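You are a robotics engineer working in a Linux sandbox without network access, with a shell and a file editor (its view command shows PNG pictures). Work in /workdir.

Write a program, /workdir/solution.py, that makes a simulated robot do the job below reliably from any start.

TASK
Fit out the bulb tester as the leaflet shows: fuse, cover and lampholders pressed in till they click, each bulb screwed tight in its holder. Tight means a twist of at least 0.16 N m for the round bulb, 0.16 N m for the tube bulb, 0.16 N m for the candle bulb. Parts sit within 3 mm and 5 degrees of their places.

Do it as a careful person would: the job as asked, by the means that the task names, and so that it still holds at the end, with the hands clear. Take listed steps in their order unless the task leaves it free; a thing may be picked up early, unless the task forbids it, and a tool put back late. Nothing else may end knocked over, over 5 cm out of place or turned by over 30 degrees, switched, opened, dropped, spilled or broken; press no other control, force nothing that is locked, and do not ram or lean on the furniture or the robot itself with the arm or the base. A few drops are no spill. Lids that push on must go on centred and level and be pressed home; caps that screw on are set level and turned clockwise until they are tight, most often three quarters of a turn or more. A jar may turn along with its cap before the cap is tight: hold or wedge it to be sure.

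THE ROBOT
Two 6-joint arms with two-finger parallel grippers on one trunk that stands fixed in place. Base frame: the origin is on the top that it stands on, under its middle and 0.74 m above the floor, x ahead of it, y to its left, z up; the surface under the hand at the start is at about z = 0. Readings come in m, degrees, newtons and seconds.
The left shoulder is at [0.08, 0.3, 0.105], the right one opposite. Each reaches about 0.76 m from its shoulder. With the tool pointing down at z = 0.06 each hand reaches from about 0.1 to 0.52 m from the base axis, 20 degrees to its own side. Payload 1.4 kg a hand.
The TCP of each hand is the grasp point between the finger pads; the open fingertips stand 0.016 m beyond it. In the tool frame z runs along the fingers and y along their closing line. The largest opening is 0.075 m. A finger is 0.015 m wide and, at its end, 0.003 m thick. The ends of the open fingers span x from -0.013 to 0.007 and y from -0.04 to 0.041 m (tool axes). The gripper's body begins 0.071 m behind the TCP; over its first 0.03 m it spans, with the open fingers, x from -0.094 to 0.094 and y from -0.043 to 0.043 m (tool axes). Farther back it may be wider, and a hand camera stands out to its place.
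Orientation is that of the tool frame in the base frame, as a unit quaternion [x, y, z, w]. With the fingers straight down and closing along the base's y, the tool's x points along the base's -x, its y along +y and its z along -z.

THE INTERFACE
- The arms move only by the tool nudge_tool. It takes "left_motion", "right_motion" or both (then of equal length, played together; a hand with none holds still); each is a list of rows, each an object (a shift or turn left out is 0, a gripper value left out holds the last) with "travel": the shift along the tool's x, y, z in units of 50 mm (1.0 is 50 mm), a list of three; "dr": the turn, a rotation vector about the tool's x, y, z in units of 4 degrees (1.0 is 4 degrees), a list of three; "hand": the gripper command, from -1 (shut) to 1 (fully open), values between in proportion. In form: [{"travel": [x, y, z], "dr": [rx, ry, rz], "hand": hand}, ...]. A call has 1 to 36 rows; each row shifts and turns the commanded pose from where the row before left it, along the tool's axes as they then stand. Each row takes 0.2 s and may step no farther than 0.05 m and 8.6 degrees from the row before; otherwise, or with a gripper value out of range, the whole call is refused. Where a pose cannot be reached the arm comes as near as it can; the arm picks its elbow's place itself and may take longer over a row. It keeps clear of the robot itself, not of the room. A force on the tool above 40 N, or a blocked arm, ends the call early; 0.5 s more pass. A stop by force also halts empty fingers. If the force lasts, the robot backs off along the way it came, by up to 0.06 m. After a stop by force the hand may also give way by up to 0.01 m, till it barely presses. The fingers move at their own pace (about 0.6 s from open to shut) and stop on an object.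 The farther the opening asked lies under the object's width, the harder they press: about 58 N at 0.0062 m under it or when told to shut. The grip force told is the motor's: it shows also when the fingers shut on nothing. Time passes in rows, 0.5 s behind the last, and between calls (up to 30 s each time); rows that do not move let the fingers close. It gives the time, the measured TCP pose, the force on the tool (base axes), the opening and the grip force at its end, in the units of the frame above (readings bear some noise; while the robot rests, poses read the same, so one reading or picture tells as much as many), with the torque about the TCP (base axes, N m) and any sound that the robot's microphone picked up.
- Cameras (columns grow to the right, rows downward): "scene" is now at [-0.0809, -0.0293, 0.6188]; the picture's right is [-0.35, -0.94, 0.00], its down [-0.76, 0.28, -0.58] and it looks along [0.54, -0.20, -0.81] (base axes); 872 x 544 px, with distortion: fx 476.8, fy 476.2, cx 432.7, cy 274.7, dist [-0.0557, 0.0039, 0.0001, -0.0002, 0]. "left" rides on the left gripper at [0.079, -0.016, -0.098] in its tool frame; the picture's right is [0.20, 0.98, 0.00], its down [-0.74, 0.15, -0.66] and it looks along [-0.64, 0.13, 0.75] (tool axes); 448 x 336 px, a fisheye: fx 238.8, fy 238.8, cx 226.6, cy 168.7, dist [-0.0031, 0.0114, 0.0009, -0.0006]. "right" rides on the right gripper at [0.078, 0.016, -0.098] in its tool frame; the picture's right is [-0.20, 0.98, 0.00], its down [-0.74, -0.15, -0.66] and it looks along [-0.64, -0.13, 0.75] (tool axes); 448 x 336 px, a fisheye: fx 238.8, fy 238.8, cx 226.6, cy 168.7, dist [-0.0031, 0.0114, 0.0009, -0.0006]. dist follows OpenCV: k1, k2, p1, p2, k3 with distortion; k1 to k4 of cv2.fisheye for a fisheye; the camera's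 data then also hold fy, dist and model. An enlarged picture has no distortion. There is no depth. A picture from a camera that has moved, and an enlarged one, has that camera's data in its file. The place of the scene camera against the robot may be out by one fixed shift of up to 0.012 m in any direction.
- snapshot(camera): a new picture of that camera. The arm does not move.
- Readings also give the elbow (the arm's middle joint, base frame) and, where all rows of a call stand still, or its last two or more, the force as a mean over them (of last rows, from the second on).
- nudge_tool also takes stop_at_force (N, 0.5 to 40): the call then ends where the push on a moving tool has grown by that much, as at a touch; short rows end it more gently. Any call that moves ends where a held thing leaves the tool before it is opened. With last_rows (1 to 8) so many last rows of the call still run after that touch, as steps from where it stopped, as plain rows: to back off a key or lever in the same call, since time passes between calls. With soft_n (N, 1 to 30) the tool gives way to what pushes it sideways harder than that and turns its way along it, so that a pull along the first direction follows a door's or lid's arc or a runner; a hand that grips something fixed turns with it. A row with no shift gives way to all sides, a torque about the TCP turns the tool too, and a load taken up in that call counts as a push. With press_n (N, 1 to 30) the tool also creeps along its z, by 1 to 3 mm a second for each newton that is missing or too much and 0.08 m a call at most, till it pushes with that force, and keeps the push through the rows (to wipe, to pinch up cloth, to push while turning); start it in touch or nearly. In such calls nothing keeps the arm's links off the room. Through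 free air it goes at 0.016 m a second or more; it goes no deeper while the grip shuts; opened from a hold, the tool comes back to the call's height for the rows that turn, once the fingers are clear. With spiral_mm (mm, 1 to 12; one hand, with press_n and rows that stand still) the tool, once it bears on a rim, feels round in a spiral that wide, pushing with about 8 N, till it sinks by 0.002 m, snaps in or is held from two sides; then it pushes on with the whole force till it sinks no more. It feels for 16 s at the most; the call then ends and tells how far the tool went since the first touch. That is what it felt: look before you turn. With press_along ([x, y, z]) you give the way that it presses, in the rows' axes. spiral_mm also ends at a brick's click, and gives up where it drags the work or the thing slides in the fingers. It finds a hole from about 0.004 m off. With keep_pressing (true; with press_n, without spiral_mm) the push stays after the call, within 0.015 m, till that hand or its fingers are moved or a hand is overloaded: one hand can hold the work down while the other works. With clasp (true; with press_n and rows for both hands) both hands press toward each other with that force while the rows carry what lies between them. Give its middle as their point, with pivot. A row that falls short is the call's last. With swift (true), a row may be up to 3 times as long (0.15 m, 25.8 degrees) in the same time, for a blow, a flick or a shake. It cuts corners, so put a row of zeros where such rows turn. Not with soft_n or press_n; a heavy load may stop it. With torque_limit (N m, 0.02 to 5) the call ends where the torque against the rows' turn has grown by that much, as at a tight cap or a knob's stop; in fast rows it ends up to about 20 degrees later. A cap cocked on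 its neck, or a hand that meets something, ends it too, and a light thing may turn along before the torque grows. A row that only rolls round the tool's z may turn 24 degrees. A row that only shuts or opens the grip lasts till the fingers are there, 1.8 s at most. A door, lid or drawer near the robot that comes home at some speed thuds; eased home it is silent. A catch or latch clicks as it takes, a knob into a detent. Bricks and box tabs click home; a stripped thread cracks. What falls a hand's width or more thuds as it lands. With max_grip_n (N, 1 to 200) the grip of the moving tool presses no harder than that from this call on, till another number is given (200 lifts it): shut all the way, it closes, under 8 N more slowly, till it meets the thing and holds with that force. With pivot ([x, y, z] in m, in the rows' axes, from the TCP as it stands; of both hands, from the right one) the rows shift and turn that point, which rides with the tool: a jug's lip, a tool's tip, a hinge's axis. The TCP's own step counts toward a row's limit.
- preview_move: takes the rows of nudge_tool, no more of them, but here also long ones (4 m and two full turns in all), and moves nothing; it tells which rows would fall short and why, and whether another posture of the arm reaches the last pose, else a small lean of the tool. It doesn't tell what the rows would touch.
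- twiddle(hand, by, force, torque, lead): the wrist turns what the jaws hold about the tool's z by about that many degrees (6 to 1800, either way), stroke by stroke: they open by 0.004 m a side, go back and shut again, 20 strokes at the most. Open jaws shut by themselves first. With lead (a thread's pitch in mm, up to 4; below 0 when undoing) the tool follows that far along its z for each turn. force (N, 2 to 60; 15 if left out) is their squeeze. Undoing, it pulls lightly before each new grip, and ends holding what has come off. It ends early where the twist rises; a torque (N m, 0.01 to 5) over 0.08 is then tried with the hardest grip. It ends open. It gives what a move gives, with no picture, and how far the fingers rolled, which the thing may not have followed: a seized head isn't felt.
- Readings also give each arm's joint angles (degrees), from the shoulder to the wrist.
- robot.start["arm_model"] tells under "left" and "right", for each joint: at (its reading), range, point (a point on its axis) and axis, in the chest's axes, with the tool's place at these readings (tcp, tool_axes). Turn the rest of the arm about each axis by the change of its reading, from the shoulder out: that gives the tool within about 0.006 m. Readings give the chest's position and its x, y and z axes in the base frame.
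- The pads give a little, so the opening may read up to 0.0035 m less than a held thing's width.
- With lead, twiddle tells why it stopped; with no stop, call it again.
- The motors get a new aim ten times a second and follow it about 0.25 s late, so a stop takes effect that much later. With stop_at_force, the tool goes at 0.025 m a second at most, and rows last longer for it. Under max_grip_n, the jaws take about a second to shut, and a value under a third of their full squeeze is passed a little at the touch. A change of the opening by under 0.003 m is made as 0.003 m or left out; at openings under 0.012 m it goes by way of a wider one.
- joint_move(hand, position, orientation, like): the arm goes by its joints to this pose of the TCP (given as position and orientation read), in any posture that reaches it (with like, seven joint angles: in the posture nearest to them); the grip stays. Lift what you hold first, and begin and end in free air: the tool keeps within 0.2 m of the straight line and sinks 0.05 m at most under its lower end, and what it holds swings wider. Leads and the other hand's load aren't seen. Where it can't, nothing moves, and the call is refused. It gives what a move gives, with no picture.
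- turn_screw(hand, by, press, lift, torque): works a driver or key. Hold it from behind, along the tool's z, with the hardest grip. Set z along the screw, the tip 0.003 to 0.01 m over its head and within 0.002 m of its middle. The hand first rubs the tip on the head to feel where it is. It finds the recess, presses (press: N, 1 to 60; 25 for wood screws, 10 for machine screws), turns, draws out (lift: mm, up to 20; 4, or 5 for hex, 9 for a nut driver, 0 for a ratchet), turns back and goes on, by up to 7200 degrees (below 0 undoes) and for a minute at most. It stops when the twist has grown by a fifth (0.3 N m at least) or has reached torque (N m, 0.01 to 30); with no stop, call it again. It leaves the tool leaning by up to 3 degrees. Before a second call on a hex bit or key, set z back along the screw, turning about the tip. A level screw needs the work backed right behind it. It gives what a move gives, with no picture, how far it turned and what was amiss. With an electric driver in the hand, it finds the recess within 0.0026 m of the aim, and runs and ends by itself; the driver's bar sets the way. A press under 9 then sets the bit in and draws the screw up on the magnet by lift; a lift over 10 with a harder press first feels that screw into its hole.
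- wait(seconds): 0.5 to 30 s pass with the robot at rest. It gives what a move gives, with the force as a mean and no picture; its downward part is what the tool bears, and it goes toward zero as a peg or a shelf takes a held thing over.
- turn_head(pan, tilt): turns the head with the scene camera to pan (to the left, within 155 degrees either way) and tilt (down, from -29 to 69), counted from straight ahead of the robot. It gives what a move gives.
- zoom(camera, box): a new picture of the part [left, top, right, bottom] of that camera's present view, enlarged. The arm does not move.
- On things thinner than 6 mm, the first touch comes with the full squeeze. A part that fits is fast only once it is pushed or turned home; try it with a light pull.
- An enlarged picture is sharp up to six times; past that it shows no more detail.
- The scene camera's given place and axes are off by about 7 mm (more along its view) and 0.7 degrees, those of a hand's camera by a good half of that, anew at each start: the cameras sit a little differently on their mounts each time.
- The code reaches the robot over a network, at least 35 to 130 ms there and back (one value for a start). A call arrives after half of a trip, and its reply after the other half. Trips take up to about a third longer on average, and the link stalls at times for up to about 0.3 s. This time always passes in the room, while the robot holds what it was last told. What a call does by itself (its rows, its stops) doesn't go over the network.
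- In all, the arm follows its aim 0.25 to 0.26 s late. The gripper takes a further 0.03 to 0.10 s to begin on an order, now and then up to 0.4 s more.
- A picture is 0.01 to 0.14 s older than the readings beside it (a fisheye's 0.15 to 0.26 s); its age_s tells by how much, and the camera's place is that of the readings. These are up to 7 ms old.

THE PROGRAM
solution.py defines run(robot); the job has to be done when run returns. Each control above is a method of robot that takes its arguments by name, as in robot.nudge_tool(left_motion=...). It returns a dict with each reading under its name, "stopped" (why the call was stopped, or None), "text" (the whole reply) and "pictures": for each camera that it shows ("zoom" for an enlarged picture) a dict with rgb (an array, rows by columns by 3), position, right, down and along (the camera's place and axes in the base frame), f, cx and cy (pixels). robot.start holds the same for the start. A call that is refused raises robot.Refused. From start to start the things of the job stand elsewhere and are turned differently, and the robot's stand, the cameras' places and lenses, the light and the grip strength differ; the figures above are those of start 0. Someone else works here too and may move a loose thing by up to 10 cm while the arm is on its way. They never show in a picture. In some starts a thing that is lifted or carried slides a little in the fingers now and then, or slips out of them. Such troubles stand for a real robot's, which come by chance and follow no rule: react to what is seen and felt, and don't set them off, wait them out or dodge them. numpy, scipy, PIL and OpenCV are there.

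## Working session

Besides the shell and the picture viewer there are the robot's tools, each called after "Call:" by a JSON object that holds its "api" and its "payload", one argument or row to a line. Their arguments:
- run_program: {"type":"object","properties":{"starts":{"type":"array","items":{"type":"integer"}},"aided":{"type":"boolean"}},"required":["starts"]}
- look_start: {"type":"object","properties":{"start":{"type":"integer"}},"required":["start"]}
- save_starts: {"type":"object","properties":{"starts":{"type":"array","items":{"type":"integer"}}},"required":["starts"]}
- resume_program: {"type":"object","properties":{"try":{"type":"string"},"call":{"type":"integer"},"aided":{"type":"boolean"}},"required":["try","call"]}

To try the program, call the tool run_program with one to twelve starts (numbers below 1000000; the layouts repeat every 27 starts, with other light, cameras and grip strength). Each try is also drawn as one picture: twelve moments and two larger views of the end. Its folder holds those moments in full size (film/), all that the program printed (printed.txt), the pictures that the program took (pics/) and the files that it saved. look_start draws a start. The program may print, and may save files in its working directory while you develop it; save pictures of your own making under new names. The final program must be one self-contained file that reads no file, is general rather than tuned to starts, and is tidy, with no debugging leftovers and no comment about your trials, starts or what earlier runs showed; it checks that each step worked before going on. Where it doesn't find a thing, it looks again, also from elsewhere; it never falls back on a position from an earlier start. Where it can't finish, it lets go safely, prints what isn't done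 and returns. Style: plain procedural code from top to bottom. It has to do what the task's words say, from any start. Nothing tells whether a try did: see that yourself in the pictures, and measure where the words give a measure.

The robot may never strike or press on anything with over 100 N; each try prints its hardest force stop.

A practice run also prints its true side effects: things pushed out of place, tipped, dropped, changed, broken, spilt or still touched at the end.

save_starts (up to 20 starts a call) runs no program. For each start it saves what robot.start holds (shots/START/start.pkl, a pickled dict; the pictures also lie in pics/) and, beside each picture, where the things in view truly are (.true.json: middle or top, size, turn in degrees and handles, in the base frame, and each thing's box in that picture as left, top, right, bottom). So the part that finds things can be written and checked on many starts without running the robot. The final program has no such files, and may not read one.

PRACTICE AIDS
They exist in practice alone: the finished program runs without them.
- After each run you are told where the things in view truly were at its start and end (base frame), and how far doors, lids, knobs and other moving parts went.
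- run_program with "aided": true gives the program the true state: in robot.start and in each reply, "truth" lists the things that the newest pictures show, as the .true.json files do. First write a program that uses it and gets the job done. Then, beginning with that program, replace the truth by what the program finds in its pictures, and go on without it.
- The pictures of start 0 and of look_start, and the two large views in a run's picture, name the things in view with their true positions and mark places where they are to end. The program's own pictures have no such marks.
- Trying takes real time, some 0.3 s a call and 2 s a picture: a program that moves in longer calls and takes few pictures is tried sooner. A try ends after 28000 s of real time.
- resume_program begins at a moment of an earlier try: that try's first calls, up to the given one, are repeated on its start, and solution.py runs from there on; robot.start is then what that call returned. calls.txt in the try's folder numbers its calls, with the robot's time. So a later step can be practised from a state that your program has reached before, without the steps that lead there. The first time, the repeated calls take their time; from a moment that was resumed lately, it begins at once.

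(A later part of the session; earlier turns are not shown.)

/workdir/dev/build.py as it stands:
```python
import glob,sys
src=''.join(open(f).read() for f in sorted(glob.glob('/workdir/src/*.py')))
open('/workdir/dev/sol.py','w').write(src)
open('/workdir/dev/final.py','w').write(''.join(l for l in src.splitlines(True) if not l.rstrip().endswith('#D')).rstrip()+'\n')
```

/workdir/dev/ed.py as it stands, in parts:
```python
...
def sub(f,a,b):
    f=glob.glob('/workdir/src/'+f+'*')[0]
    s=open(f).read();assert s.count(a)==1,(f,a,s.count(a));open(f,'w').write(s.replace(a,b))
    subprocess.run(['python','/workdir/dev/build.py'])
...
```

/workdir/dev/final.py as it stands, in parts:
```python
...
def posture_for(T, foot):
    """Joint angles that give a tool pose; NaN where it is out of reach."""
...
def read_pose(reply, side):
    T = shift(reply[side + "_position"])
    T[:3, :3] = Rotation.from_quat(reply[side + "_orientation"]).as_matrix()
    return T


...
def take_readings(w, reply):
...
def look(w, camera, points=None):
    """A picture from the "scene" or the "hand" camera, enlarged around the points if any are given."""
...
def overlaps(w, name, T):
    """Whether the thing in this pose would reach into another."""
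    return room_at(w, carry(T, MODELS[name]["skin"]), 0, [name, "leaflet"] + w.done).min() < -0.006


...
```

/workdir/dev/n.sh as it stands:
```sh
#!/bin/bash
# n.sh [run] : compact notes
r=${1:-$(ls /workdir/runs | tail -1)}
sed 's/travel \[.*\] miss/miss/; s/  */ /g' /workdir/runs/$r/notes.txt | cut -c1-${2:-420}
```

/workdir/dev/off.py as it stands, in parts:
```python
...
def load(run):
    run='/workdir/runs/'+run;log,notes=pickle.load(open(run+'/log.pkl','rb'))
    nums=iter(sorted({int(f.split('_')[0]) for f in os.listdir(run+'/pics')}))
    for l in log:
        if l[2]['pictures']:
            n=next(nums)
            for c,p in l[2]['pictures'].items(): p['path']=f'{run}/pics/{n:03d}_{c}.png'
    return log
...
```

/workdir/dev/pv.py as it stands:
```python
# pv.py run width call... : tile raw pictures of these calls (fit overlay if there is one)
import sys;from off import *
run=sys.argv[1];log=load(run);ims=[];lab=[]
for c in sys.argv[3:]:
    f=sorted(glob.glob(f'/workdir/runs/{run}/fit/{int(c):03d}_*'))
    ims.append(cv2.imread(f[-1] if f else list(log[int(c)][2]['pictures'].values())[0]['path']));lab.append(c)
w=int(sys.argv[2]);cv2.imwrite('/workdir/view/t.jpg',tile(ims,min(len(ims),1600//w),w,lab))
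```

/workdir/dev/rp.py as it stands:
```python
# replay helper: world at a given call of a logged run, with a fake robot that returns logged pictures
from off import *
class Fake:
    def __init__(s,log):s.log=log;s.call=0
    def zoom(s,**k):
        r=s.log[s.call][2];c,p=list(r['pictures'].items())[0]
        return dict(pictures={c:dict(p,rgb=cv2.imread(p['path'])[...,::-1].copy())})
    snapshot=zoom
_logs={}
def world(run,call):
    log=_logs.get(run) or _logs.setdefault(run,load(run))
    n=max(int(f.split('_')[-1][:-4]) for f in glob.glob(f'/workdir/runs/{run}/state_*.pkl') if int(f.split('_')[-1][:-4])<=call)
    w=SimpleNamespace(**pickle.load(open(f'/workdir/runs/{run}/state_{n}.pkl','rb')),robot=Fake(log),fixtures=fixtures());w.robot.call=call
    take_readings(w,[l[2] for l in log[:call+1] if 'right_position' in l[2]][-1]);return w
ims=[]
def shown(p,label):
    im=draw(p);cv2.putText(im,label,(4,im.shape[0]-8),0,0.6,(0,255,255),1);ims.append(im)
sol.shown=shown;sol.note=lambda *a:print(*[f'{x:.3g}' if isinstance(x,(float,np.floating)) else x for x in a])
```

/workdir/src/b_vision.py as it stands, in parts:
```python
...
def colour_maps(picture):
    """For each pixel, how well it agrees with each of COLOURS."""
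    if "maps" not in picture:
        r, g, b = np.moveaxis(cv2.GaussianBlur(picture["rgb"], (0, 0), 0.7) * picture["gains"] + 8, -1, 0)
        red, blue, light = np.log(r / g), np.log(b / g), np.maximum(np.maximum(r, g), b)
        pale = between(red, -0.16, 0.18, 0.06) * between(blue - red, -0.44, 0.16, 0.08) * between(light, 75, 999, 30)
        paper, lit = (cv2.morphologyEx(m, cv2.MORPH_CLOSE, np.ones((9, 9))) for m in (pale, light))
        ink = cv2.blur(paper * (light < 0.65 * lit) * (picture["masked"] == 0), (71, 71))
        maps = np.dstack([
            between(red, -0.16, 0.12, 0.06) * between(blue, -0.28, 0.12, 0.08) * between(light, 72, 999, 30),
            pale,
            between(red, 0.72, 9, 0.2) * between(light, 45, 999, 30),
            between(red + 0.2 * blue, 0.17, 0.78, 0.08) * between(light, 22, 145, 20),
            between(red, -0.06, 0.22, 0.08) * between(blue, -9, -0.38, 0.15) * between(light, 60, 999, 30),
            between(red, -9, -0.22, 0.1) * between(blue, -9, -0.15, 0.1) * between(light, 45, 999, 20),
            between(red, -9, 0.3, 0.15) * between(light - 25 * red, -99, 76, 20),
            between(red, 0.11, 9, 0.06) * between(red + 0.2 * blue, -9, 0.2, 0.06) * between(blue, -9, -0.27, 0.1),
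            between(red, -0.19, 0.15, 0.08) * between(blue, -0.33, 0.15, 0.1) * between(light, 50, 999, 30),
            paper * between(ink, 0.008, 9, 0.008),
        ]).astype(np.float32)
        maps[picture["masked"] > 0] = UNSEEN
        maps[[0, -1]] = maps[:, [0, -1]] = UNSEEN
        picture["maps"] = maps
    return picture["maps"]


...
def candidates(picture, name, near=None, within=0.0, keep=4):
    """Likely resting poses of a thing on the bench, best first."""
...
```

```bash
cd /workdir/dev; cat off.py run.py ed.py m.sh; ls ../runs | tail -30; head -30 ../runs/029_start22/calls.txt
```

```text
import sys,pickle,json,time,os,glob
import sol
from sol import *
from tile import tile
np.set_printoptions(precision=2,suppress=True,linewidth=200)
def load(run):
    run='/workdir/runs/'+run;log,notes=pickle.load(open(run+'/log.pkl','rb'))
    nums=iter(sorted({int(f.split('_')[0]) for f in os.listdir(run+'/pics')}))
    for l in log:
        if l[2]['pictures']:
            n=next(nums)
            for c,p in l[2]['pictures'].items(): p['path']=f'{run}/pics/{n:03d}_{c}.png'
    return log
def pic(l):
    p=dict(list(l[2]['pictures'].values())[0]);p['rgb']=cv2.imread(p['path'])[...,::-1].copy()
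    p.update(pose=camera_pose(p),screens=[],masked=np.zeros(p['rgb'].shape[:2],'u1'),gains=white_balance(p['rgb']));return p
def draw(p):
    im=p['rgb'][...,::-1].copy()
    for u in p.get('drawn',[]):cv2.circle(im,tuple((u*16).astype(int)),10,(0,0,255),-1,16,4)
    return im
def show(ims,c,w):cv2.imwrite('/workdir/view/t.jpg',tile(ims,c,w))
import sys,os,time,pickle,traceback
os.environ['OMP_NUM_THREADS']='1'
import numpy as np, cv2
import sol
from rec import Rec
np.set_printoptions(precision=2,suppress=True,linewidth=220)
def wrap(main):
    def run(robot):
        R=Rec(robot);f=open('notes.txt','w');t0=time.time();R.t=0
        def note(*a):
            ts=[l[2]['time_s'] for l in R.log[-30:] if 'time_s' in l[2]]
            print(f'[{len(R.log)-1} {ts[-1] if ts else 0:.0f}s r{time.time()-t0:.0f}]',*[f'{x:.3g}' if isinstance(x,(float,np.floating)) else x for x in a],file=f,flush=True)
        os.makedirs('fit',exist_ok=True);cnt=[0]
        def shown(p,label):
            im=p['rgb'][...,::-1].copy()
            cv2.drawContours(im,cv2.findContours(p['masked'],1,1)[0],-1,(255,0,255))
            for u in p.get('drawn',[]):cv2.circle(im,tuple((u*16).astype(int)),10,(0,0,255),-1,16,4)
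            cv2.putText(im,label,(4,im.shape[0]-8),0,0.5,(0,255,255),1);cnt[0]+=1
            cv2.imwrite(f'fit/{len(R.log)-1:03d}_{cnt[0]:03d}_{label.split()[0]}.jpg',im,[1,88])
        sol.note=note;sol.shown=shown;sol.compare=compare;sol.save=lambda w:save(w,str(len(R.log)-1))
        try: main(R)
        except Exception: note(traceback.format_exc());print(traceback.format_exc()[-700:])
        finally: R.save()
    return run
def save(w,name):
    d={k:v for k,v in vars(w).items() if k not in('robot','fixtures')}
    d['views']={c:{k:v for k,v in p.items() if k not in('maps','screens')} for c,p in d['views'].items()}
    pickle.dump(d,open(f'state_{name}.pkl','wb'));sol.note('SAVED',name)
def restore(robot,path):
    w=sol.SimpleNamespace(**pickle.load(open('/workdir/runs/'+path,'rb')),robot=robot,fixtures=sol.fixtures())
    w.heard='';w.done=getattr(w,'done',[]);sol.take_readings(w,robot.wait(seconds=0.5))
    for a in (w.arm,w.idle):a.aim=a.read if not hasattr(a,'aim') or abs(a.aim-a.read).max()>.1 else a.aim
    return w
def truth(robot):
    t={}
    for l in robot.log:
        for x in l[2].get('truth') or []: t[x['name']]=x
    return t
def compare(w):
    t=truth(w.robot);S=sol.FEET['right']@sol.inv(w.arm.foot)
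    sol.note('vs truth',*[f"{n[:3]}{n.split()[-1][:2]} "+(str(((sol.carry(w.things[n],sol.MODELS[n]['middle'])-t[n]['centre'])*1000).round().astype(int)) if n in w.things else 'MISSING') for n in t])
def where(w,part,tag=''):
    g=sol.goal_pose(w,part);T=w.arm.tool@sol.inv(w.grip);d=sol.gap(g,sol.nearest_twin(part,T,g));R=w.things['tester'][:3,:3]
    sol.note('  AT',tag,d[:3]@R*1000,np.degrees(d[3:]@R),'F',np.array(w.reply['right_force']),[t['centre'] for t in w.reply.get('truth') or [] if t['name']==part.name])
def true(w,part):
    p=sol.look(w,'scene',sol.around(part.name,sol.goal_pose(w,part),.02));sol.shown(p,'true');t=truth(w.robot)[part.name];sol.note('  TRUE',t['centre'],t['tilt'],t['yaw'])
import subprocess,glob
def sub(f,a,b):
    f=glob.glob('/workdir/src/'+f+'*')[0]
    s=open(f).read();assert s.count(a)==1,(f,a,s.count(a));open(f,'w').write(s.replace(a,b))
    subprocess.run(['python','/workdir/dev/build.py'])
def fn(f,name,new):
    import re
    f=glob.glob('/workdir/src/'+f+'*')[0];s=open(f).read()
    m=re.search(r'^def '+name+r'\(.*?(?=\n\n\n|\Z)',s,re.S|re.M);assert m,name
    open(f,'w').write(s[:m.start()]+new.strip('\n')+s[m.end():] if new else s[:m.start()]+s[m.end()+3:])
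    subprocess.run(['python','/workdir/dev/build.py'])
#!/bin/bash
/workdir/dev/n.sh $1 ${2:-200} | grep -v "path\|miss\|jaws\|lower\|nudge"
023_start8
024_start8
025_start8
026_start1
026_start2
026_start22
026_start3
027_start1
027_start2
027_start8
028_start1
028_start15
028_start19
028_start2
028_start22
028_start3
028_start6
028_start9
029_start0
029_start10
029_start11
029_start12
029_start13
029_start14
029_start19
029_start22
029_start4
029_start5
029_start7
029_start9
1 2.0 s turn_head
2 2.0 s snapshot
3 4.8 s zoom
4 12.9 s nudge_tool
5 18.9 s nudge_tool
6 20.1 s turn_head
7 20.1 s snapshot
8 20.5 s zoom
9 23.4 s zoom
10 25.0 s zoom
11 26.9 s zoom
12 29.1 s zoom
13 31.0 s zoom
14 33.4 s zoom
15 36.1 s zoom
16 38.1 s zoom
17 40.2 s zoom
18 42.0 s zoom
19 42.8 s zoom
20 50.6 s nudge_tool
21 52.0 s nudge_tool
22 52.0 s zoom
23 53.4 s nudge_tool
24 53.4 s zoom
25 53.7 s zoom
26 54.6 s zoom
27 54.7 s zoom
28 57.5 s nudge_tool
29 58.8 s nudge_tool
30 58.8 s zoom
```

```bash
cd /workdir/dev; ./m.sh 029_start22 200 | head -30; ls ../runs/029_start22/state_*; python pv.py 029_start22 872 7
```

```text
[0 0s r4] SAVED 0
[9 20s r61] inspect scene fuse cover 0.461 0.461 1 96
[10 20s r69] inspect scene tube bulb 0.928 0.928 0.851 200
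[11 20s r79] inspect scene bulb block 0.977 0.977 0.99 208
[12 20s r95] inspect scene candle bulb 0.912 0.912 0.946 176
[13 20s r108] inspect scene fuse cradle 0.846 0.846 0.927 279
[14 20s r125] inspect scene brown lampholder 0.824 0.824 0.961 223
[15 20s r139] inspect scene black lampholder 0.549 0.549 0.996 231
[16 20s r152] inspect scene round bulb 0.828 0.828 0.852 184
[17 20s r163] inspect scene white lampholder 0.696 0.696 0.958 226
[18 20s r170] inspect scene cartridge fuse 0.00692 0.00692 1 48
[19 20s r175] inspect scene cartridge fuse 0.21 0.21 0.948 55
[19 20s r175] vs truth whila [ 6 -3 0] roubu [ 2 -5 0] blala [ 7 -3 0] tubbu [ 4 -5 0] brola [ 9 -2 -1] canbu [ 4 -11 0] carfu [ -37 -116 -8] fusco [ 7 -2 0] fuscr [ 4 -9 -1] bulbl [ 3 -8 -1] leale [1
[24 53s r185] fingers [0.96 0.96 0.96 0.96] [ 2.23 -4.02 -2.92 2.92 -5.54 -3.52]
[27 53s r191] tester 0.642 514 [ -5.89 -2.83 -7.63 -10.46 -16.23 58.49]
[32 60s r197] fingers [0.96 0.96 0.96 0.96] [ 0.04 0.02 -0.39 0.2 -2.99 0.94]
[35 60s r204] tester 0.872 923 [ -0.46 -4.67 -8.51 -58.83 24.17 52.85]
[39 66s r214] tester 0.903 967 [ 3.28 3.45 7.55 -0.51 -15.8 17.47]
[43 72s r224] tester 0.73 518 [ 0.57 -2.83 0.52 -6.24 -9.99 6.91]
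[47 76s r232] tester 0.874 773 [ 0.89 3.54 -0.15 6.64 -3.54 7.6 ]
[51 82s r239] tester 0.835 707 [-1.29 -0.18 -0.19 -1.55 2.58 -3.79]
[55 89s r248] tester 0.879 897 [-0.12 1.32 1.88 7.38 -3.21 -1.77]
[59 94s r257] tester 0.858 632 [ 0.54 1.21 0.88 2.57 -5.52 2.02]
[63 98s r265] tester 0.901 704 [-0.91 0.92 0.6 0.03 1.08 2.06]
[67 102s r272] tester 0.936 691 [-0.6 -0.24 -0.16 -3.97 4.19 1.21]
[71 106s r279] tester 0.879 920 [ 0.74 0.57 0.19 0.59 -0.11 2.84]
[75 112s r288] tester 0.852 740 [-0.01 -0.97 -0.73 -2.57 2.02 -0.52]
[75 112s r288] errors [-0.12 0.38 -0.47 -2.31 -1.55 2.67 0. 0.05 0.01 0.67 0.9 -0.03] [ -7.41 -4.08 0.74 -3.26 -15.58 -20.01 -2.1 3.73 3.03 -5.03 -2.84 1.06 1.27 0.47 -0.31] 
 [[ 0.12 -0.11 0.01 2.12 8.38 2.47]
 [ 0.4 0.16 -0. 0.02 10.94 -0.42]
../runs/029_start22/state_0.pkl
../runs/029_start22/state_107.pkl
../runs/029_start22/state_118.pkl
../runs/029_start22/state_128.pkl
../runs/029_start22/state_138.pkl
../runs/029_start22/state_149.pkl
../runs/029_start22/state_75.pkl
../runs/029_start22/state_77.pkl
../runs/029_start22/state_97.pkl
```

View /workdir/view/t.jpg

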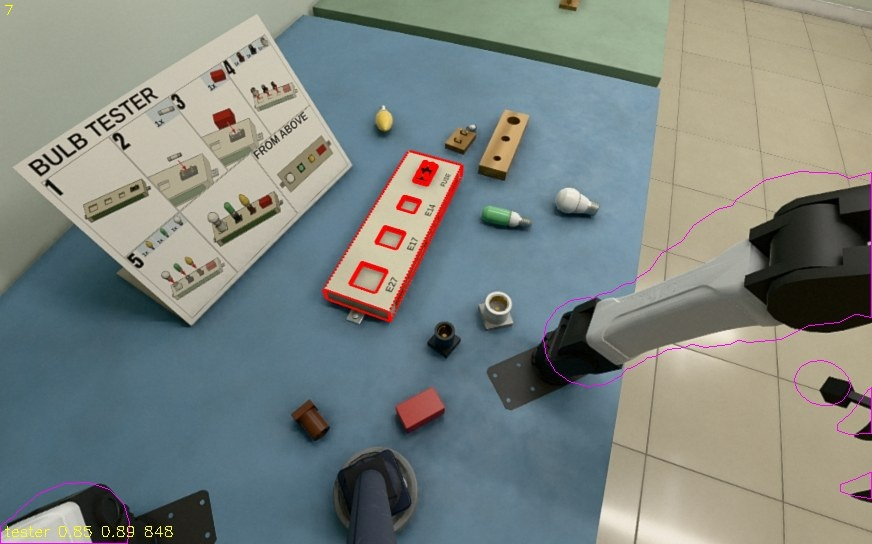

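```bash
cd /workdir/dev; cat > t12.py <<'E'
from rp import *
import sys
for run in sys.argv[1:]:
    log=load(run)
    call=[i for i,l in enumerate(log) if l[0]=='snapshot'][1] if 0 else None
    snaps=[i for i,l in enumerate(log) if l[0]=='snapshot']
    n=sorted(int(f.split('_')[-1][:-4]) for f in glob.glob(f'/workdir/runs/{run}/state_*.pkl'))[1]
    first_nudges=[i for i,l in enumerate(log) if l[0]=='nudge_tool']
    call=[s for s in snaps if s>first_nudges[1]][0]
    w=world(run,n); w.arm.errors*=0
    take_readings(w,[l[2] for l in log[:call+1] if 'right_position' in l[2]][-1]);w.robot.call=call
    w.things.pop('cartridge fuse',None)
    p=look(w,'scene')
    tr=[t for l in log[:n] for t in l[2].get('truth') or [] if t['name']=='cartridge fuse'][0]['centre']
    out=[];tried=[]
    for m,T in candidates(p,'cartridge fuse',keep=9):
        if all(norm(T[:3,3]-o)>.02 for o in tried) and not overlaps(w,'cartridge fuse',T):
            tried.append(T[:3,3]);out.append('%.2f/%d'%(m,norm(T[:3,3]-tr)*1000))
    print(run,out)
E
OMP_NUM_THREADS=1 python t12.py 029_start22 028_start22 029_start12 029_start7 029_start14 029_start19
python - <<'E'
from ed import *
sub('b','''        maps[picture["masked"] > 0] = UNSEEN
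''','''        warm_blurred_into_blue = (cv2.dilate(red, np.ones((5, 5))) > 0.13) & (cv2.erode(red, np.ones((5, 5))) < -0.18)
        maps[warm_blurred_into_blue] *= [0.3 if colour in ("white", "metal") else 1 for colour in COLOURS]
        maps[picture["masked"] > 0] = UNSEEN
''')
E
OMP_NUM_THREADS=1 python t12.py 029_start22 028_start22 029_start12 029_start7 029_start14 029_start19
```

```text
029_start22 ['0.78/97', '0.75/133', '0.74/67', '0.74/118', '0.71/57']
028_start22 ['0.77/86', '0.73/134', '0.73/119', '0.72/55', '0.71/113', '0.70/55']
029_start12 ['0.85/17', '0.76/140', '0.75/133', '0.74/134', '0.74/136', '0.72/149']
029_start7 ['0.87/3', '0.70/117', '0.69/131', '0.65/187']
029_start14 ['0.92/13', '0.73/144', '0.72/123', '0.72/146', '0.70/179']
029_start19 ['0.91/7', '0.73/279', '0.72/282', '0.71/217']
029_start22 ['0.71/21', '0.59/489', '0.58/141']
028_start22 ['0.63/20', '0.61/144', '0.57/489']
029_start12 ['0.85/17', '0.71/136', '0.67/132', '0.61/122']
029_start7 ['0.87/4', '0.56/470', '0.46/195']
029_start14 ['0.91/13', '0.57/436', '0.53/178']
029_start19 ['0.92/7', '0.60/528']
```

Call:
{"api": "run_program", "payload": {
  "starts": [22,12,9,2,17,18,20,21,23,24,25,26],
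  "aided": true
}}

```text
start 22: the program ran to its end; ended at 1100 s after 569 calls; force stops 0; side effects: none; picture: runs/030_start22/film.png
truly, at the start (base frame, m): white lampholder middle [0.165, -0.256, 0.022], turned 78.0 degrees; round bulb middle [0.302, -0.502, 0.019], turned -73.0 degrees; black lampholder middle [0.157, -0.164, 0.022], turned 118.0 degrees; tube bulb middle [0.327, -0.368, 0.014], turned -42.0 degrees; brown lampholder middle [0.119, 0.05, 0.015], turned -160.0 degrees; candle bulb middle [0.682, -0.264, 0.017], turned 47.0 degrees; cartridge fuse middle [0.58, -0.425, 0.013], turned -54.0 degrees; fuse cover middle [0.075, -0.089, 0.014], turned 95.0 degrees; fuse cradle middle [0.558, -0.389, 0.012], turned -53.0 degrees; bulb block middle [0.509, -0.467, 0.012], turned -45.0 degrees; leaflet middle [0.54, 0.069, 0.133], turned -55.0 degrees
truly, at the end (base frame, m): white lampholder middle [0.293, -0.095, 0.05], turned 44.0 degrees; round bulb middle [0.293, -0.095, 0.095], turned 58.0 degrees; black lampholder middle [0.353, -0.155, 0.05], turned 134.0 degrees; tube bulb middle [0.353, -0.155, 0.101], turned 74.0 degrees; brown lampholder middle [0.41, -0.212, 0.05], turned -137.0 degrees; candle bulb middle [0.411, -0.211, 0.105], turned 58.0 degrees; fuse cover middle [0.467, -0.269, 0.05], turned 135.0 degrees
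Setback: the fingers do not get round the candle bulb
The tester is fitted out.

start 12: the program ran to its end; ended at 1025 s after 524 calls; force stops 0; side effects: none; picture: runs/030_start12/film.png
truly, at the start (base frame, m): white lampholder middle [0.233, -0.331, 0.022], turned 29.0 degrees; round bulb middle [0.471, -0.212, 0.019], turned -82.0 degrees; black lampholder middle [0.241, -0.241, 0.022], turned -5.0 degrees; tube bulb middle [0.398, -0.288, 0.014], turned -70.0 degrees; brown lampholder middle [0.067, -0.145, 0.015], turned -18.0 degrees; candle bulb middle [0.585, -0.286, 0.017], turned -100.0 degrees; cartridge fuse middle [0.681, -0.137, 0.005], turned -99.0 degrees; leaflet middle [0.402, 0.154, 0.133], turned 13.0 degrees; bulb block middle [0.64, -0.22, 0.012], turned 0.0 degrees; fuse cradle middle [0.63, -0.13, 0.012], turned 0.0 degrees
truly, at the end (base frame, m): white lampholder middle [0.225, -0.11, 0.05], turned 89.0 degrees; round bulb middle [0.225, -0.11, 0.095], turned 76.0 degrees; black lampholder middle [0.31, -0.11, 0.05], turned -1.0 degrees; tube bulb middle [0.309, -0.11, 0.101], turned 89.0 degrees; brown lampholder middle [0.39, -0.11, 0.05], turned -92.0 degrees; candle bulb middle [0.389, -0.11, 0.105], turned 90.0 degrees; fuse cover middle [0.47, -0.11, 0.05], turned 180.0 degrees
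The tester is fitted out.

start 9: the program ran to its end; ended at 1012 s after 496 calls; force stops 0; side effects: none; picture: runs/030_start9/film.png
truly, at the start (base frame, m): white lampholder middle [0.17, -0.234, 0.022], turned -133.0 degrees; round bulb middle [0.221, -0.759, 0.019], turned -97.0 degrees; black lampholder middle [0.206, -0.102, 0.022], turned 50.0 degrees; tube bulb middle [0.162, -0.36, 0.014], turned -148.0 degrees; brown lampholder middle [0.365, 0.169, 0.015], turned -46.0 degrees; candle bulb middle [0.247, -0.22, 0.017], turned -111.0 degrees; fuse cover middle [0.486, -0.148, 0.014], turned -8.0 degrees; leaflet middle [0.528, -0.406, 0.133], turned -90.0 degrees; fuse cradle middle [0.375, -0.537, 0.012], turned -67.0 degrees; bulb block middle [0.23, -0.59, 0.012], turned -90.0 degrees
truly, at the end (base frame, m): white lampholder middle [0.34, -0.175, 0.05], turned -91.0 degrees; round bulb middle [0.339, -0.174, 0.096], turned -65.0 degrees; black lampholder middle [0.34, -0.26, 0.05], turned -2.0 degrees; tube bulb middle [0.34, -0.26, 0.101], turned 44.0 degrees; brown lampholder middle [0.34, -0.34, 0.05], turned 178.0 degrees; candle bulb middle [0.339, -0.34, 0.105], turned -1.0 degrees; fuse cover middle [0.34, -0.42, 0.05], turned -91.0 degrees
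The tester is fitted out.

start 2: the program ran to its end; ended at 924 s after 450 calls; force stops 0; side effects: none; picture: runs/030_start2/film.png
truly, at the start (base frame, m): white lampholder middle [0.296, 0.077, 0.022], turned -129.0 degrees; round bulb middle [0.164, -0.235, 0.019], turned -160.0 degrees; black lampholder middle [0.201, 0.109, 0.022], turned 10.0 degrees; tube bulb middle [0.24, -0.197, 0.014], turned -120.0 degrees; brown lampholder middle [0.108, 0.045, 0.015], turned -94.0 degrees; candle bulb middle [0.457, -0.559, 0.017], turned -74.0 degrees; cartridge fuse middle [0.342, -0.291, 0.005], turned -23.0 degrees; fuse cover middle [0.35, -0.008, 0.014], turned -5.0 degrees; fuse cradle middle [0.495, -0.325, 0.012], turned -45.0 degrees; bulb block middle [0.438, -0.396, 0.012], turned -45.0 degrees; leaflet middle [0.562, 0.085, 0.133], turned -57.0 degrees
truly, at the end (base frame, m): white lampholder middle [0.223, -0.025, 0.05], turned -136.0 degrees; round bulb middle [0.222, -0.025, 0.095], turned 73.0 degrees; black lampholder middle [0.283, -0.085, 0.05], turned 44.0 degrees; tube bulb middle [0.282, -0.085, 0.101], turned 87.0 degrees; brown lampholder middle [0.339, -0.142, 0.05], turned 43.0 degrees; candle bulb middle [0.339, -0.142, 0.105], turned 91.0 degrees; fuse cover middle [0.396, -0.198, 0.05], turned -45.0 degrees
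Setback: the brown lampholder slipped out of the fingers
The tester is fitted out.

start 17: the program ran to its end; ended at 1155 s after 594 calls; force stops 0; side effects: none; picture: runs/030_start17/film.png
truly, at the start (base frame, m): white lampholder middle [0.254, -0.294, 0.022], turned -27.0 degrees; round bulb middle [0.585, -0.167, 0.019], turned 22.0 degrees; black lampholder middle [0.204, -0.192, 0.022], turned 144.0 degrees; tube bulb middle [0.298, -0.146, 0.014], turned -125.0 degrees; brown lampholder middle [0.252, 0.139, 0.015], turned 91.0 degrees; candle bulb middle [0.616, -0.342, 0.017], turned 57.0 degrees; cartridge fuse middle [0.515, -0.235, 0.005], turned 13.0 degrees; fuse cover middle [0.124, 0.07, 0.014], turned 133.0 degrees; bulb block middle [0.474, -0.361, 0.012], turned -45.0 degrees; fuse cradle middle [0.53, -0.29, 0.012], turned -45.0 degrees; leaflet middle [0.641, 0.051, 0.133], turned -52.0 degrees
truly, at the end (base frame, m): white lampholder middle [0.258, 0.01, 0.05], turned 44.0 degrees; round bulb middle [0.257, 0.01, 0.095], turned 72.0 degrees; black lampholder middle [0.318, -0.05, 0.05], turned 133.0 degrees; tube bulb middle [0.318, -0.05, 0.101], turned 59.0 degrees; brown lampholder middle [0.375, -0.106, 0.05], turned 133.0 degrees; candle bulb middle [0.375, -0.105, 0.105], turned 23.0 degrees; fuse cover middle [0.431, -0.163, 0.05], turned -45.0 degrees
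Setback: the fingers do not get round the candle bulb
The tester is fitted out.

start 18: the program ran to its end; ended at 1055 s after 531 calls; force stops 0; side effects: none; picture: runs/030_start18/film.png
truly, at the start (base frame, m): white lampholder middle [0.182, -0.187, 0.022], turned -64.0 degrees; round bulb middle [0.23, -0.318, 0.019], turned 110.0 degrees; black lampholder middle [0.152, 0.034, 0.022], turned -4.0 degrees; tube bulb middle [0.271, -0.233, 0.014], turned -44.0 degrees; brown lampholder middle [0.235, -0.112, 0.015], turned 89.0 degrees; candle bulb middle [0.736, -0.257, 0.017], turned 44.0 degrees; cartridge fuse middle [0.348, -0.19, 0.005], turned -137.0 degrees; fuse cover middle [0.271, 0.108, 0.014], turned 2.0 degrees; bulb block middle [0.509, -0.396, 0.012], turned -45.0 degrees; fuse cradle middle [0.566, -0.325, 0.012], turned -45.0 degrees; leaflet middle [0.551, 0.131, 0.133], turned -32.0 degrees
truly, at the end (base frame, m): white lampholder middle [0.293, -0.025, 0.05], turned -46.0 degrees; round bulb middle [0.293, -0.025, 0.095], turned 59.0 degrees; black lampholder middle [0.353, -0.085, 0.05], turned -46.0 degrees; tube bulb middle [0.352, -0.085, 0.101], turned 74.0 degrees; brown lampholder middle [0.41, -0.141, 0.05], turned -137.0 degrees; candle bulb middle [0.41, -0.142, 0.104], turned 31.0 degrees; fuse cover middle [0.467, -0.198, 0.05], turned 135.0 degrees
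The tester is fitted out.

start 20: the program ran to its end; ended at 989 s after 498 calls; force stops 0; side effects: none; picture: runs/030_start20/film.png
truly, at the start (base frame, m): white lampholder middle [0.179, -0.226, 0.022], turned 100.0 degrees; round bulb middle [0.613, -0.164, 0.019], turned 115.0 degrees; black lampholder middle [0.043, -0.097, 0.022], turned 122.0 degrees; tube bulb middle [0.313, -0.316, 0.014], turned -41.0 degrees; brown lampholder middle [0.154, 0.134, 0.015], turned -125.0 degrees; candle bulb middle [0.247, -0.194, 0.017], turned -165.0 degrees; cartridge fuse middle [0.499, -0.477, 0.005], turned -46.0 degrees; fuse cover middle [0.12, 0.042, 0.014], turned -149.0 degrees; bulb block middle [0.474, -0.361, 0.012], turned -45.0 degrees; fuse cradle middle [0.53, -0.29, 0.012], turned -45.0 degrees; leaflet middle [0.514, 0.136, 0.133], turned -60.0 degrees
truly, at the end (base frame, m): white lampholder middle [0.258, 0.011, 0.05], turned 134.0 degrees; round bulb middle [0.258, 0.01, 0.095], turned 14.0 degrees; black lampholder middle [0.318, -0.05, 0.05], turned 134.0 degrees; tube bulb middle [0.318, -0.05, 0.101], turned 44.0 degrees; brown lampholder middle [0.374, -0.106, 0.05], turned 133.0 degrees; candle bulb middle [0.374, -0.106, 0.105], turned 58.0 degrees; fuse cover middle [0.431, -0.163, 0.05], turned 135.0 degrees
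The tester is fitted out.

start 21: the program ran to its end; ended at 516 s after 302 calls; force stops 0; side effects: tester bulb round is still touched; picture: runs/030_start21/film.png
truly, at the start (base frame, m): white lampholder middle [0.189, 0.124, 0.022], turned -153.0 degrees; round bulb middle [0.624, -0.26, 0.019], turned -31.0 degrees; black lampholder middle [0.253, 0.008, 0.022], turned -46.0 degrees; tube bulb middle [0.305, -0.381, 0.014], turned -167.0 degrees; brown lampholder middle [0.182, -0.2, 0.015], turned 80.0 degrees; candle bulb middle [0.331, -0.272, 0.017], turned -131.0 degrees; fuse cover middle [0.231, -0.316, 0.014], turned -120.0 degrees; fuse cradle middle [0.566, -0.396, 0.012], turned -45.0 degrees; bulb block middle [0.509, -0.467, 0.012], turned -45.0 degrees; leaflet middle [0.675, -0.009, 0.133], turned -55.0 degrees
truly, at the end (base frame, m): white lampholder middle [0.294, -0.096, 0.05], turned 135.0 degrees; round bulb middle [0.632, -0.254, 0.043], turned -32.0 degrees; black lampholder middle [0.354, -0.156, 0.05], turned -45.0 degrees; tube bulb middle [0.305, -0.381, 0.014], turned -167.0 degrees; brown lampholder middle [0.41, -0.213, 0.051], turned -134.0 degrees; candle bulb middle [0.331, -0.272, 0.017], turned -131.0 degrees; fuse cover middle [0.467, -0.269, 0.05], turned 135.0 degrees; fuse cradle middle [0.566, -0.396, 0.012], turned -45.0 degrees; bulb block middle [0.509, -0.467, 0.012], turned -45.0 degrees; leaflet middle [0.675, -0.009, 0.133], turned -55.0 degrees
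  r = _umath_linalg.det(a, signature=signature)
Setback: SVD did not converge
Setback: cannot convert float NaN to integer
Setback: cannot convert float NaN to integer
Setback: cannot convert float NaN to integer
Setback: cannot convert float NaN to integer
Setback: cannot convert float NaN to integer
Setback: cannot convert float NaN to integer
Setback: cannot convert float NaN to integer
Setback: cannot convert float NaN to integer
Setback: cannot convert float NaN to integer
Setback: cannot convert float NaN to integer
Setback: cannot convert float NaN to integer
Setback: cannot convert float NaN to integer
Setback: cannot convert float NaN to integer
Setback: cannot convert float NaN to integer
Setback: cannot convert float NaN to integer
Setback: cannot convert float NaN to integer
Setback: cannot convert float NaN to integer
Setback: cannot convert float NaN to integer
Setback: cannot convert float NaN to integer
Not done: round bulb, tube bulb, candle bulb

start 23: the program ran to its end; ended at 1000 s after 498 calls; force stops 0; side effects: none; picture: runs/030_start23/film.png
truly, at the start (base frame, m): white lampholder middle [0.192, -0.212, 0.022], turned 93.0 degrees; round bulb middle [0.664, -0.381, 0.019], turned -15.0 degrees; black lampholder middle [0.157, 0.029, 0.022], turned 114.0 degrees; tube bulb middle [0.531, -0.521, 0.046], turned 34.0 degrees; brown lampholder middle [0.149, 0.119, 0.015], turned 86.0 degrees; candle bulb middle [0.284, -0.361, 0.017], turned 138.0 degrees; cartridge fuse middle [0.527, -0.351, 0.005], turned 81.0 degrees; fuse cover middle [0.308, 0.054, 0.014], turned 26.0 degrees; fuse cradle middle [0.566, -0.396, 0.012], turned -45.0 degrees; bulb block middle [0.473, -0.52, 0.012], turned -43.0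 degrees; leaflet middle [0.574, 0.025, 0.133], turned -41.0 degrees
truly, at the end (base frame, m): white lampholder middle [0.293, -0.096, 0.05], turned 134.0 degrees; round bulb middle [0.293, -0.096, 0.095], turned 72.0 degrees; black lampholder middle [0.353, -0.156, 0.05], turned 44.0 degrees; tube bulb middle [0.352, -0.156, 0.101], turned -90.0 degrees; brown lampholder middle [0.41, -0.212, 0.05], turned -137.0 degrees; candle bulb middle [0.41, -0.212, 0.105], turned 27.0 degrees; fuse cover middle [0.467, -0.269, 0.05], turned -45.0 degrees
Setback: the cartridge fuse is not where it was
The tester is fitted out.

start 24: the program ran to its end; ended at 1102 s after 555 calls; force stops 0; side effects: none; picture: runs/030_start24/film.png
truly, at the start (base frame, m): white lampholder middle [0.193, -0.222, 0.022], turned -132.0 degrees; round bulb middle [0.52, -0.341, 0.019], turned -23.0 degrees; black lampholder middle [0.133, -0.082, 0.022], turned 59.0 degrees; tube bulb middle [0.649, -0.472, 0.014], turned 19.0 degrees; brown lampholder middle [0.161, 0.038, 0.015], turned -116.0 degrees; candle bulb middle [0.307, -0.35, 0.017], turned -82.0 degrees; cartridge fuse middle [0.383, -0.289, 0.005], turned 139.0 degrees; fuse cover middle [0.077, 0.056, 0.014], turned -150.0 degrees; fuse cradle middle [0.566, -0.396, 0.012], turned -45.0 degrees; bulb block middle [0.509, -0.467, 0.012], turned -45.0 degrees; leaflet middle [0.594, 0.013, 0.133], turned -32.0 degrees
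truly, at the end (base frame, m): white lampholder middle [0.293, -0.095, 0.05], turned -46.0 degrees; round bulb middle [0.293, -0.095, 0.095], turned 60.0 degrees; black lampholder middle [0.354, -0.156, 0.05], turned 43.0 degrees; tube bulb middle [0.354, -0.155, 0.101], turned 44.0 degrees; brown lampholder middle [0.41, -0.212, 0.05], turned -137.0 degrees; candle bulb middle [0.41, -0.212, 0.104], turned 59.0 degrees; fuse cover middle [0.467, -0.269, 0.05], turned -45.0 degrees
Setback: the arm did not arrive
The tester is fitted out.

start 25: the program ran to its end; ended at 1101 s after 567 calls; force stops 0; side effects: none; picture: runs/030_start25/film.png
truly, at the start (base frame, m): white lampholder middle [0.24, -0.383, 0.022], turned 14.0 degrees; round bulb middle [0.326, -0.289, 0.019], turned -113.0 degrees; black lampholder middle [0.256, 0.176, 0.022], turned -85.0 degrees; tube bulb middle [0.373, -0.448, 0.014], turned -167.0 degrees; brown lampholder middle [0.172, 0.092, 0.015], turned 84.0 degrees; candle bulb middle [0.494, -0.355, 0.017], turned -112.0 degrees; cartridge fuse middle [0.611, -0.45, 0.005], turned 172.0 degrees; fuse cover middle [0.19, -0.187, 0.014], turned -104.0 degrees; leaflet middle [0.564, 0.027, 0.133], turned -66.0 degrees; bulb block middle [0.509, -0.467, 0.012], turned -45.0 degrees; fuse cradle middle [0.566, -0.396, 0.012], turned -45.0 degrees
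truly, at the end (base frame, m): white lampholder middle [0.293, -0.095, 0.05], turned 44.0 degrees; round bulb middle [0.293, -0.095, 0.095], turned 75.0 degrees; black lampholder middle [0.354, -0.155, 0.05], turned -136.0 degrees; tube bulb middle [0.354, -0.155, 0.101], turned 14.0 degrees; brown lampholder middle [0.41, -0.212, 0.05], turned 133.0 degrees; candle bulb middle [0.41, -0.211, 0.105], turned 59.0 degrees; fuse cover middle [0.467, -0.269, 0.05], turned 135.0 degrees
Setback: the arm was stopped: stopped in row 4 (right hand): the held thing left the tool; the commanded pose is now the measured one
Setback: the round bulb slipped out of the fingers
Setback: something is in the hand's way
Setback: something is in the hand's way
The tester is fitted out.

start 26: the program ran to its end; ended at 1066 s after 557 calls; force stops 0; side effects: none; picture: runs/030_start26/film.png
truly, at the start (base frame, m): white lampholder middle [0.245, -0.153, 0.022], turned -149.0 degrees; round bulb middle [0.676, -0.291, 0.019], turned -55.0 degrees; black lampholder middle [0.172, 0.056, 0.022], turned -5.0 degrees; tube bulb middle [0.52, -0.552, 0.014], turned -82.0 degrees; brown lampholder middle [0.427, -0.294, 0.015], turned -103.0 degrees; candle bulb middle [0.712, -0.47, 0.017], turned -5.0 degrees; cartridge fuse middle [0.606, -0.251, 0.005], turned 45.0 degrees; fuse cover middle [0.299, -0.258, 0.014], turned -37.0 degrees; bulb block middle [0.544, -0.431, 0.012], turned -45.0 degrees; fuse cradle middle [0.601, -0.361, 0.012], turned -45.0 degrees; leaflet middle [0.575, 0.122, 0.133], turned -48.0 degrees
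truly, at the end (base frame, m): white lampholder middle [0.329, -0.06, 0.05], turned -136.0 degrees; round bulb middle [0.328, -0.06, 0.095], turned 88.0 degrees; black lampholder middle [0.389, -0.12, 0.05], turned -47.0 degrees; tube bulb middle [0.388, -0.12, 0.101], turned 28.0 degrees; brown lampholder middle [0.445, -0.177, 0.05], turned -137.0 degrees; candle bulb middle [0.445, -0.176, 0.105], turned -5.0 degrees; cartridge fuse middle [0.502, -0.233, 0.052], turned 135.0 degrees; fuse cover middle [0.502, -0.233, 0.05], turned -45.0 degrees
The tester is fitted out.
```

```bash
cd /workdir/dev; ./n.sh 030_start21 220 | grep -n -B22 -A22 -m1 "CRASH"
```

```text
338-[282 478s r690] miss [-1.49 -0.08 -1.94] [-0.11 0.23 0.29]
339-[283 480s r690] miss [-0.83 0.12 1.16] [ 0.04 -0.31 -0.06]
340-[284 482s r692] jaws 26 41.2 None
341-[285 484s r695] press 12 61.1
342-[286 487s r698] press 20 61
343-[287 490s r703] nudge {} F [0.2 2.2 0.2] M [-0.17 0.05 0. ] open 26 41.2 ['heard: snap']
344-[287 490s r703] press 28 snap 58
345-[290 494s r706] miss [-0.87 3.13 5.12] [ 0.45 -0.85 0.4 ]
346-[290 494s r706] DONE brown lampholder
347-[290 494s r706] SAVED 290
348-[290 494s r707] plan round bulb stop 11 cost 4.65 1.83 0.151 tilts [23.52 19.07] [-1. -1.]
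349-[290 494s r708] path [11. 36. 50. 50. 50. 50. 50. 50. 50. 50. 50. 45. 23.] 11
350-[291 499s r710] miss [ 1.97 -1.89 -8.47] [0.05 0.91 0.19]
351-[294 500s r715] inspect hand round bulb 0.8 0.818 0.982 161 75.5 False
352-[294 500s r715] hand sees round bulb [ 1.55 -1.48 -0.35] [-0.2 -0.02 0.08]
353-[295 504s r717] miss [-0.2 0.22 -0.96] [-0.15 0.36 -0.05]
354-[296 506s r718] miss [0.7 0.08 1.65] [-0.04 -0.09 0.03]
355-[297 507s r719] miss [-1.45 0.67 -2.02] [-0.01 0.16 0.14]
356-[298 509s r720] miss [-0.93 -0.53 2.08] [-0.07 0.11 -0.1 ]
357-[299 510s r721] miss [ 0.12 0.36 -2.67] [ 0.02 -0.21 -0.07]
358-[300 512s r722] miss [ 0.87 -0.74 2.5 ] [ 0.02 -0.09 -0.22]
359-[301 514s r724] jaws 45.8 30.9 None
360:[302 516s r725] SETBACK fit_part CRASH Traceback (most recent call last):
361- File "/workdir/dev/sol.py", line 1769, in attempt
362- step(w, *arguments)
363- ~~~~^^^^^^^^^^^^^^^
364- File "/workdir/dev/sol.py", line 1831, in fit_part
365- screw_in(w, part)
366- ~~~~~~~~^^^^^^^^^
367- File "/workdir/dev/sol.py", line 1736, in screw_in
368- set_in(w, part)
369- ~~~~~~^^^^^^^^^
370- File "/workdir/dev/sol.py", line 1625, in set_in
371- goal = bring(w, part)
372- File "/workdir/dev/sol.py", line 1555, in bring
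373- slide(w, raised(move.take, 0.025), rest=2)
374- ~~~~~^^^^^^^^^^^^^^^^^^^^^^^^^^^^^^^^^^^^^
375- File "/workdir/dev/sol.py", line 774, in slide
376- travel(w, line_to(w.arm, T), 0.08, rest)
377- ~~~~~~^^^^^^^^^^^^^^^^^^^^^^^^^^^^^^^^^^
378- File "/workdir/dev/sol.py", line 768, in travel
379- miss = gap(w.arm.tool, tool_pose(postures[-1], w.arm.foot)); note("travel", np.degrees(w.arm.q), "miss", miss[:3] * 1000, np.degrees(miss[3:])) #D
380- File "/workdir/dev/sol.py", line 70, in gap
381- turn = Rotation.from_matrix(B[..., :3, :3] @ np.swapaxes(A[..., :3, :3], -1, -2)).as_rotvec()
382- ~~~~~~~~~~~~~~~~~~~~^^^^^^^^^^^^^^^^^^^^^^^^^^^^^^^^^^^^^^^^^^^^^^^^^^^^^^
```

```bash
cd /workdir/dev; for r in 22 17 24; do echo == $r; ./n.sh 030_start$r 200 | grep -B16 -A3 "SETBACK" | grep -v path; done
```

```text
== 22
[454 858s r1060] plan candle bulb stop 31 cost 4.51 0.739 0.733 tilts [47.47 47.47] [-1. -1.]
[455 865s r1065] miss [-0.11 -5.56 -6.29] [-0.53 0.15 -0.77]
[458 866s r1069] inspect hand candle bulb 0.904 0.904 0.986 146 62.2 False
[458 866s r1069] hand sees candle bulb [ 0.05 -2.55 -3.39] [ 0.91 0.26 -0.52]
[459 870s r1071] miss [ 2.15 -1.96 -1.56] [ 0.2 0.29 -0.07]
[460 871s r1072] miss [1.53 2.94 3.3 ] [ 0.18 -0.14 0.72]
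[461 873s r1073] miss [-0.13 0.97 1.92] [-0.18 0.23 0.26]
[462 874s r1074] miss [ 1.19 -1.11 -2.49] [ 0.05 -0.12 -0.38]
[463 876s r1075] miss [-1.76 -0.41 -0.35] [ 0. 0.14 -0.17]
[464 878s r1076] miss [-0.58 -0.33 2.28] [ 0.07 -0.08 -0.11]
[465 879s r1077] miss [0.31 0.26 3.69] [ 0.03 -0.33 -0.1 ]
[466 881s r1078] miss [ 1.36 -0.21 -5.59] [-0.29 0.38 0.32]
[467 882s r1079] miss [-1.64 -0.41 0.42] [-0.11 -0.07 0.31]
[468 884s r1080] miss [-0.6 0.48 3. ] [ 0.34 -0.13 -0.12]
[469 885s r1081] miss [1.08 0.05 4.77] [ 0.09 -0.35 -0.21]
[469 885s r1081] SETBACK fit_part the fingers do not get round the candle bulb
[472 890s r1084] miss [-1.03 1.62 6.65] [-0.15 -0.35 -0.15]
[472 890s r1084] SAVED 472
[472 890s r1085] plan candle bulb stop 20 cost 6.04 2.57 0.638 tilts [46.95 46.95] [-1. -1.]
== 17
[470 899s r1116] miss [-2.89 -6.22 -1.06] [-0.74 0.39 -0.21]
[471 901s r1117] miss [ 2. -0.08 8.2 ] [-0.2 -0.84 0.09]
[474 902s r1121] inspect hand candle bulb 0.904 0.904 0.941 224 81.3 False
[474 902s r1121] hand sees candle bulb [ 0.44 -0.6 -0.04] [ 0.2 0.69 -0.33]
[475 905s r1122] miss [-0.28 -0.27 -6.04] [0.11 0.65 0.03]
[476 907s r1123] miss [ 0.17 1.35 -2.42] [0.21 0.5 0.25]
[477 908s r1124] miss [-0.83 0.38 0.29] [ 0.08 -0.06 0.01]
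[478 910s r1125] miss [-0.41 -1.12 0.79] [ 0.02 -0.16 0.03]
[479 912s r1126] miss [1.29 0.26 3.95] [ 0.08 -0.74 0.05]
[480 913s r1127] miss [1.3 0.16 4.63] [-0.53 -0.42 -0.1 ]
[481 915s r1128] miss [-0.09 -0.73 -0.92] [-0.36 0.4 -0.37]
[482 916s r1129] miss [-1.36 -1.31 -9.17] [0.07 0.93 0.09]
[483 918s r1130] miss [0.64 0.9 3.57] [ 0.15 -0.12 0.03]
[484 920s r1131] miss [-1.85 0.51 -2.37] [ 0.15 0.29 -0.03]
[485 921s r1132] miss [1.13 0.5 4.25] [ 0.12 -0.94 -0.05]
[485 921s r1132] SETBACK fit_part the fingers do not get round the candle bulb
[488 925s r1135] miss [0.47 1.11 7.91] [-0.45 -0.87 -0.14]
[488 925s r1135] SAVED 488
[488 925s r1136] plan candle bulb stop 9 cost 4.71 1.78 0.167 tilts [37.22 37.22] [-1. -1.]
== 24
[366 680s r873] twists [0.16 0.2 0.19 0.22 0.24 0.36 0.63 0.76]
[366 680s r873] screw 905 0 True [(0.095, 60.0, 1)]
[369 690s r880] miss [-0.52 0.07 0.78] [ 0.22 -0.11 0.19]
[370 692s r881] miss [-2.78 0.38 0.84] [-0.14 0.17 -0.03]
[371 692s r882] trim 0.914 64 [ 0.85 -0.75 -0.07] [ 0.02 -0.03 -0.09]
[372 692s r883] bulb at [ 0.35 -0.25 0.3 ] 1.7 0.985 64
[372 692s r883] DONE round bulb
[372 692s r883] SAVED 372
[372 692s r884] awkward tube bulb 1.88 [0.64] 28.8 at [-1.6 -0.4 44.05] y up 0.238
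[372 692s r885] plan tube bulb stop 17 cost 4.74 1.05 0.233 tilts [44.09 42.64] [-1. -1.]
[375 706s r893] miss [-7.25 -8.25 -3.97] [-0.41 0.74 -0.77]
[376 707s r894] miss [1.61 1.05 4.66] [-0.24 0.03 0.32]
[377 708s r895] miss [-1.35 0.98 -9.02] [0.16 0.65 0.44]
[377 708s r895] SETBACK fit_part the arm did not arrive
[379 712s r897] SAVED 379
[379 712s r898] awkward tube bulb 3.03 [1.78] 16.4 at [0.15 0.01 5.36] y up 0.202
[379 712s r899] plan tube bulb stop 15 cost 4.74 1.08 0.448 tilts [45.1 43.96] [-1. -1.]
```

```bash
cd /workdir/dev; cat > t13.py <<'E'
from rp import *
log=load('030_start21')
for i in range(296,303):
    r=log[i][2];print(i,r['right_position'],r['right_joint angles'],np.degrees(posture_for(read_pose(r,'right'),FEET['right'])),r['stopped'])
print(log[302][2]['text'][:400])
E
OMP_NUM_THREADS=1 python t13.py; cat n.sh; grep -a "travel" ../runs/030_start21/notes.txt | tail -8 | cut -c1-150
```

```text
296 [0.6029, -0.2677, 0.0345] [7.6, 59.6, 0.0, 36.9, 63.3, 97.2, -25.8] [  7.62  59.65  36.9   63.25   7.23 -25.82] None
297 [0.6094, -0.269, 0.0281] [7.4, 62.1, 0.0, 33.8, 63.7, 97.2, -25.9] [  7.41  62.24  33.43  63.85   7.25 -25.94] None
298 [0.6089, -0.2678, 0.024] [7.5, 61.6, 0.0, 35.5, 62.4, 97.2, -26.1] [  7.51  61.72  35.37  62.47   7.14 -26.04] None
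299 [0.6078, -0.2687, 0.0288] [7.5, 62.1, 0.0, 33.6, 64.3, 97.2, -26.1] [  7.44  62.23  33.23  64.42   7.17 -26.09] None
300 [0.6071, -0.2676, 0.0236] [7.6, 61.1, 0.0, 36.6, 62.1, 97.2, -26.1] [  7.57  61.15  36.52  62.1    7.18 -26.11] None
301 [0.6065, -0.2679, 0.0227] [7.5, 61.4, 0.0, 36.2, 62.5, 97.1, -26.2] [  7.52  61.36  36.26  62.4    7.09 -26.1 ] None
302 [0.6086, -0.27, 0.0496] [7.3, 67.9, 0.0, 17.2, 74.8, 97.1, -26.2] [  7.29    nan    nan    nan   7.14 -26.12] None
time_s: 515.6
left_position: [0.3584, 0.3027, 0.6324]
left_orientation: [-0.001, 0.468, 0.002, 0.884]
left_force: [0.1, 0.9, 0.4]
left_mean force: [0.14, -0.19, 0.03]
left_wrist_torque: [0.04, 0.06, -0.03]
left_gripper_width: 0.075
left_finger_force: 0.2
left_joint angles: [-1.0, -25.0, 0.0, 80.1, 0.8, 89.4, 0.4]
left_elbow: [-0.0319, 0.2979, 0.344]
right_position: [0.6086, -0.27, 0.0496]
right_or
#!/bin/bash
# n.sh [run] : compact notes
r=${1:-$(ls /workdir/runs | tail -1)}
sed 's/travel \[.*\] miss/miss/; s/  */ /g' /workdir/runs/$r/notes.txt | cut -c1-${2:-420}
    travel(w, find_path(w, goal), rest=rest)
    travel(w, find_path(w, goal), rest=rest)
    travel(w, find_path(w, goal), rest=rest)
    travel(w, find_path(w, goal), rest=rest)
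    travel(w, find_path(w, goal), rest=rest)
    travel(w, find_path(w, goal), rest=rest)
    travel(w, find_path(w, goal), rest=rest)
    travel(w, find_path(w, goal), rest=rest)
```

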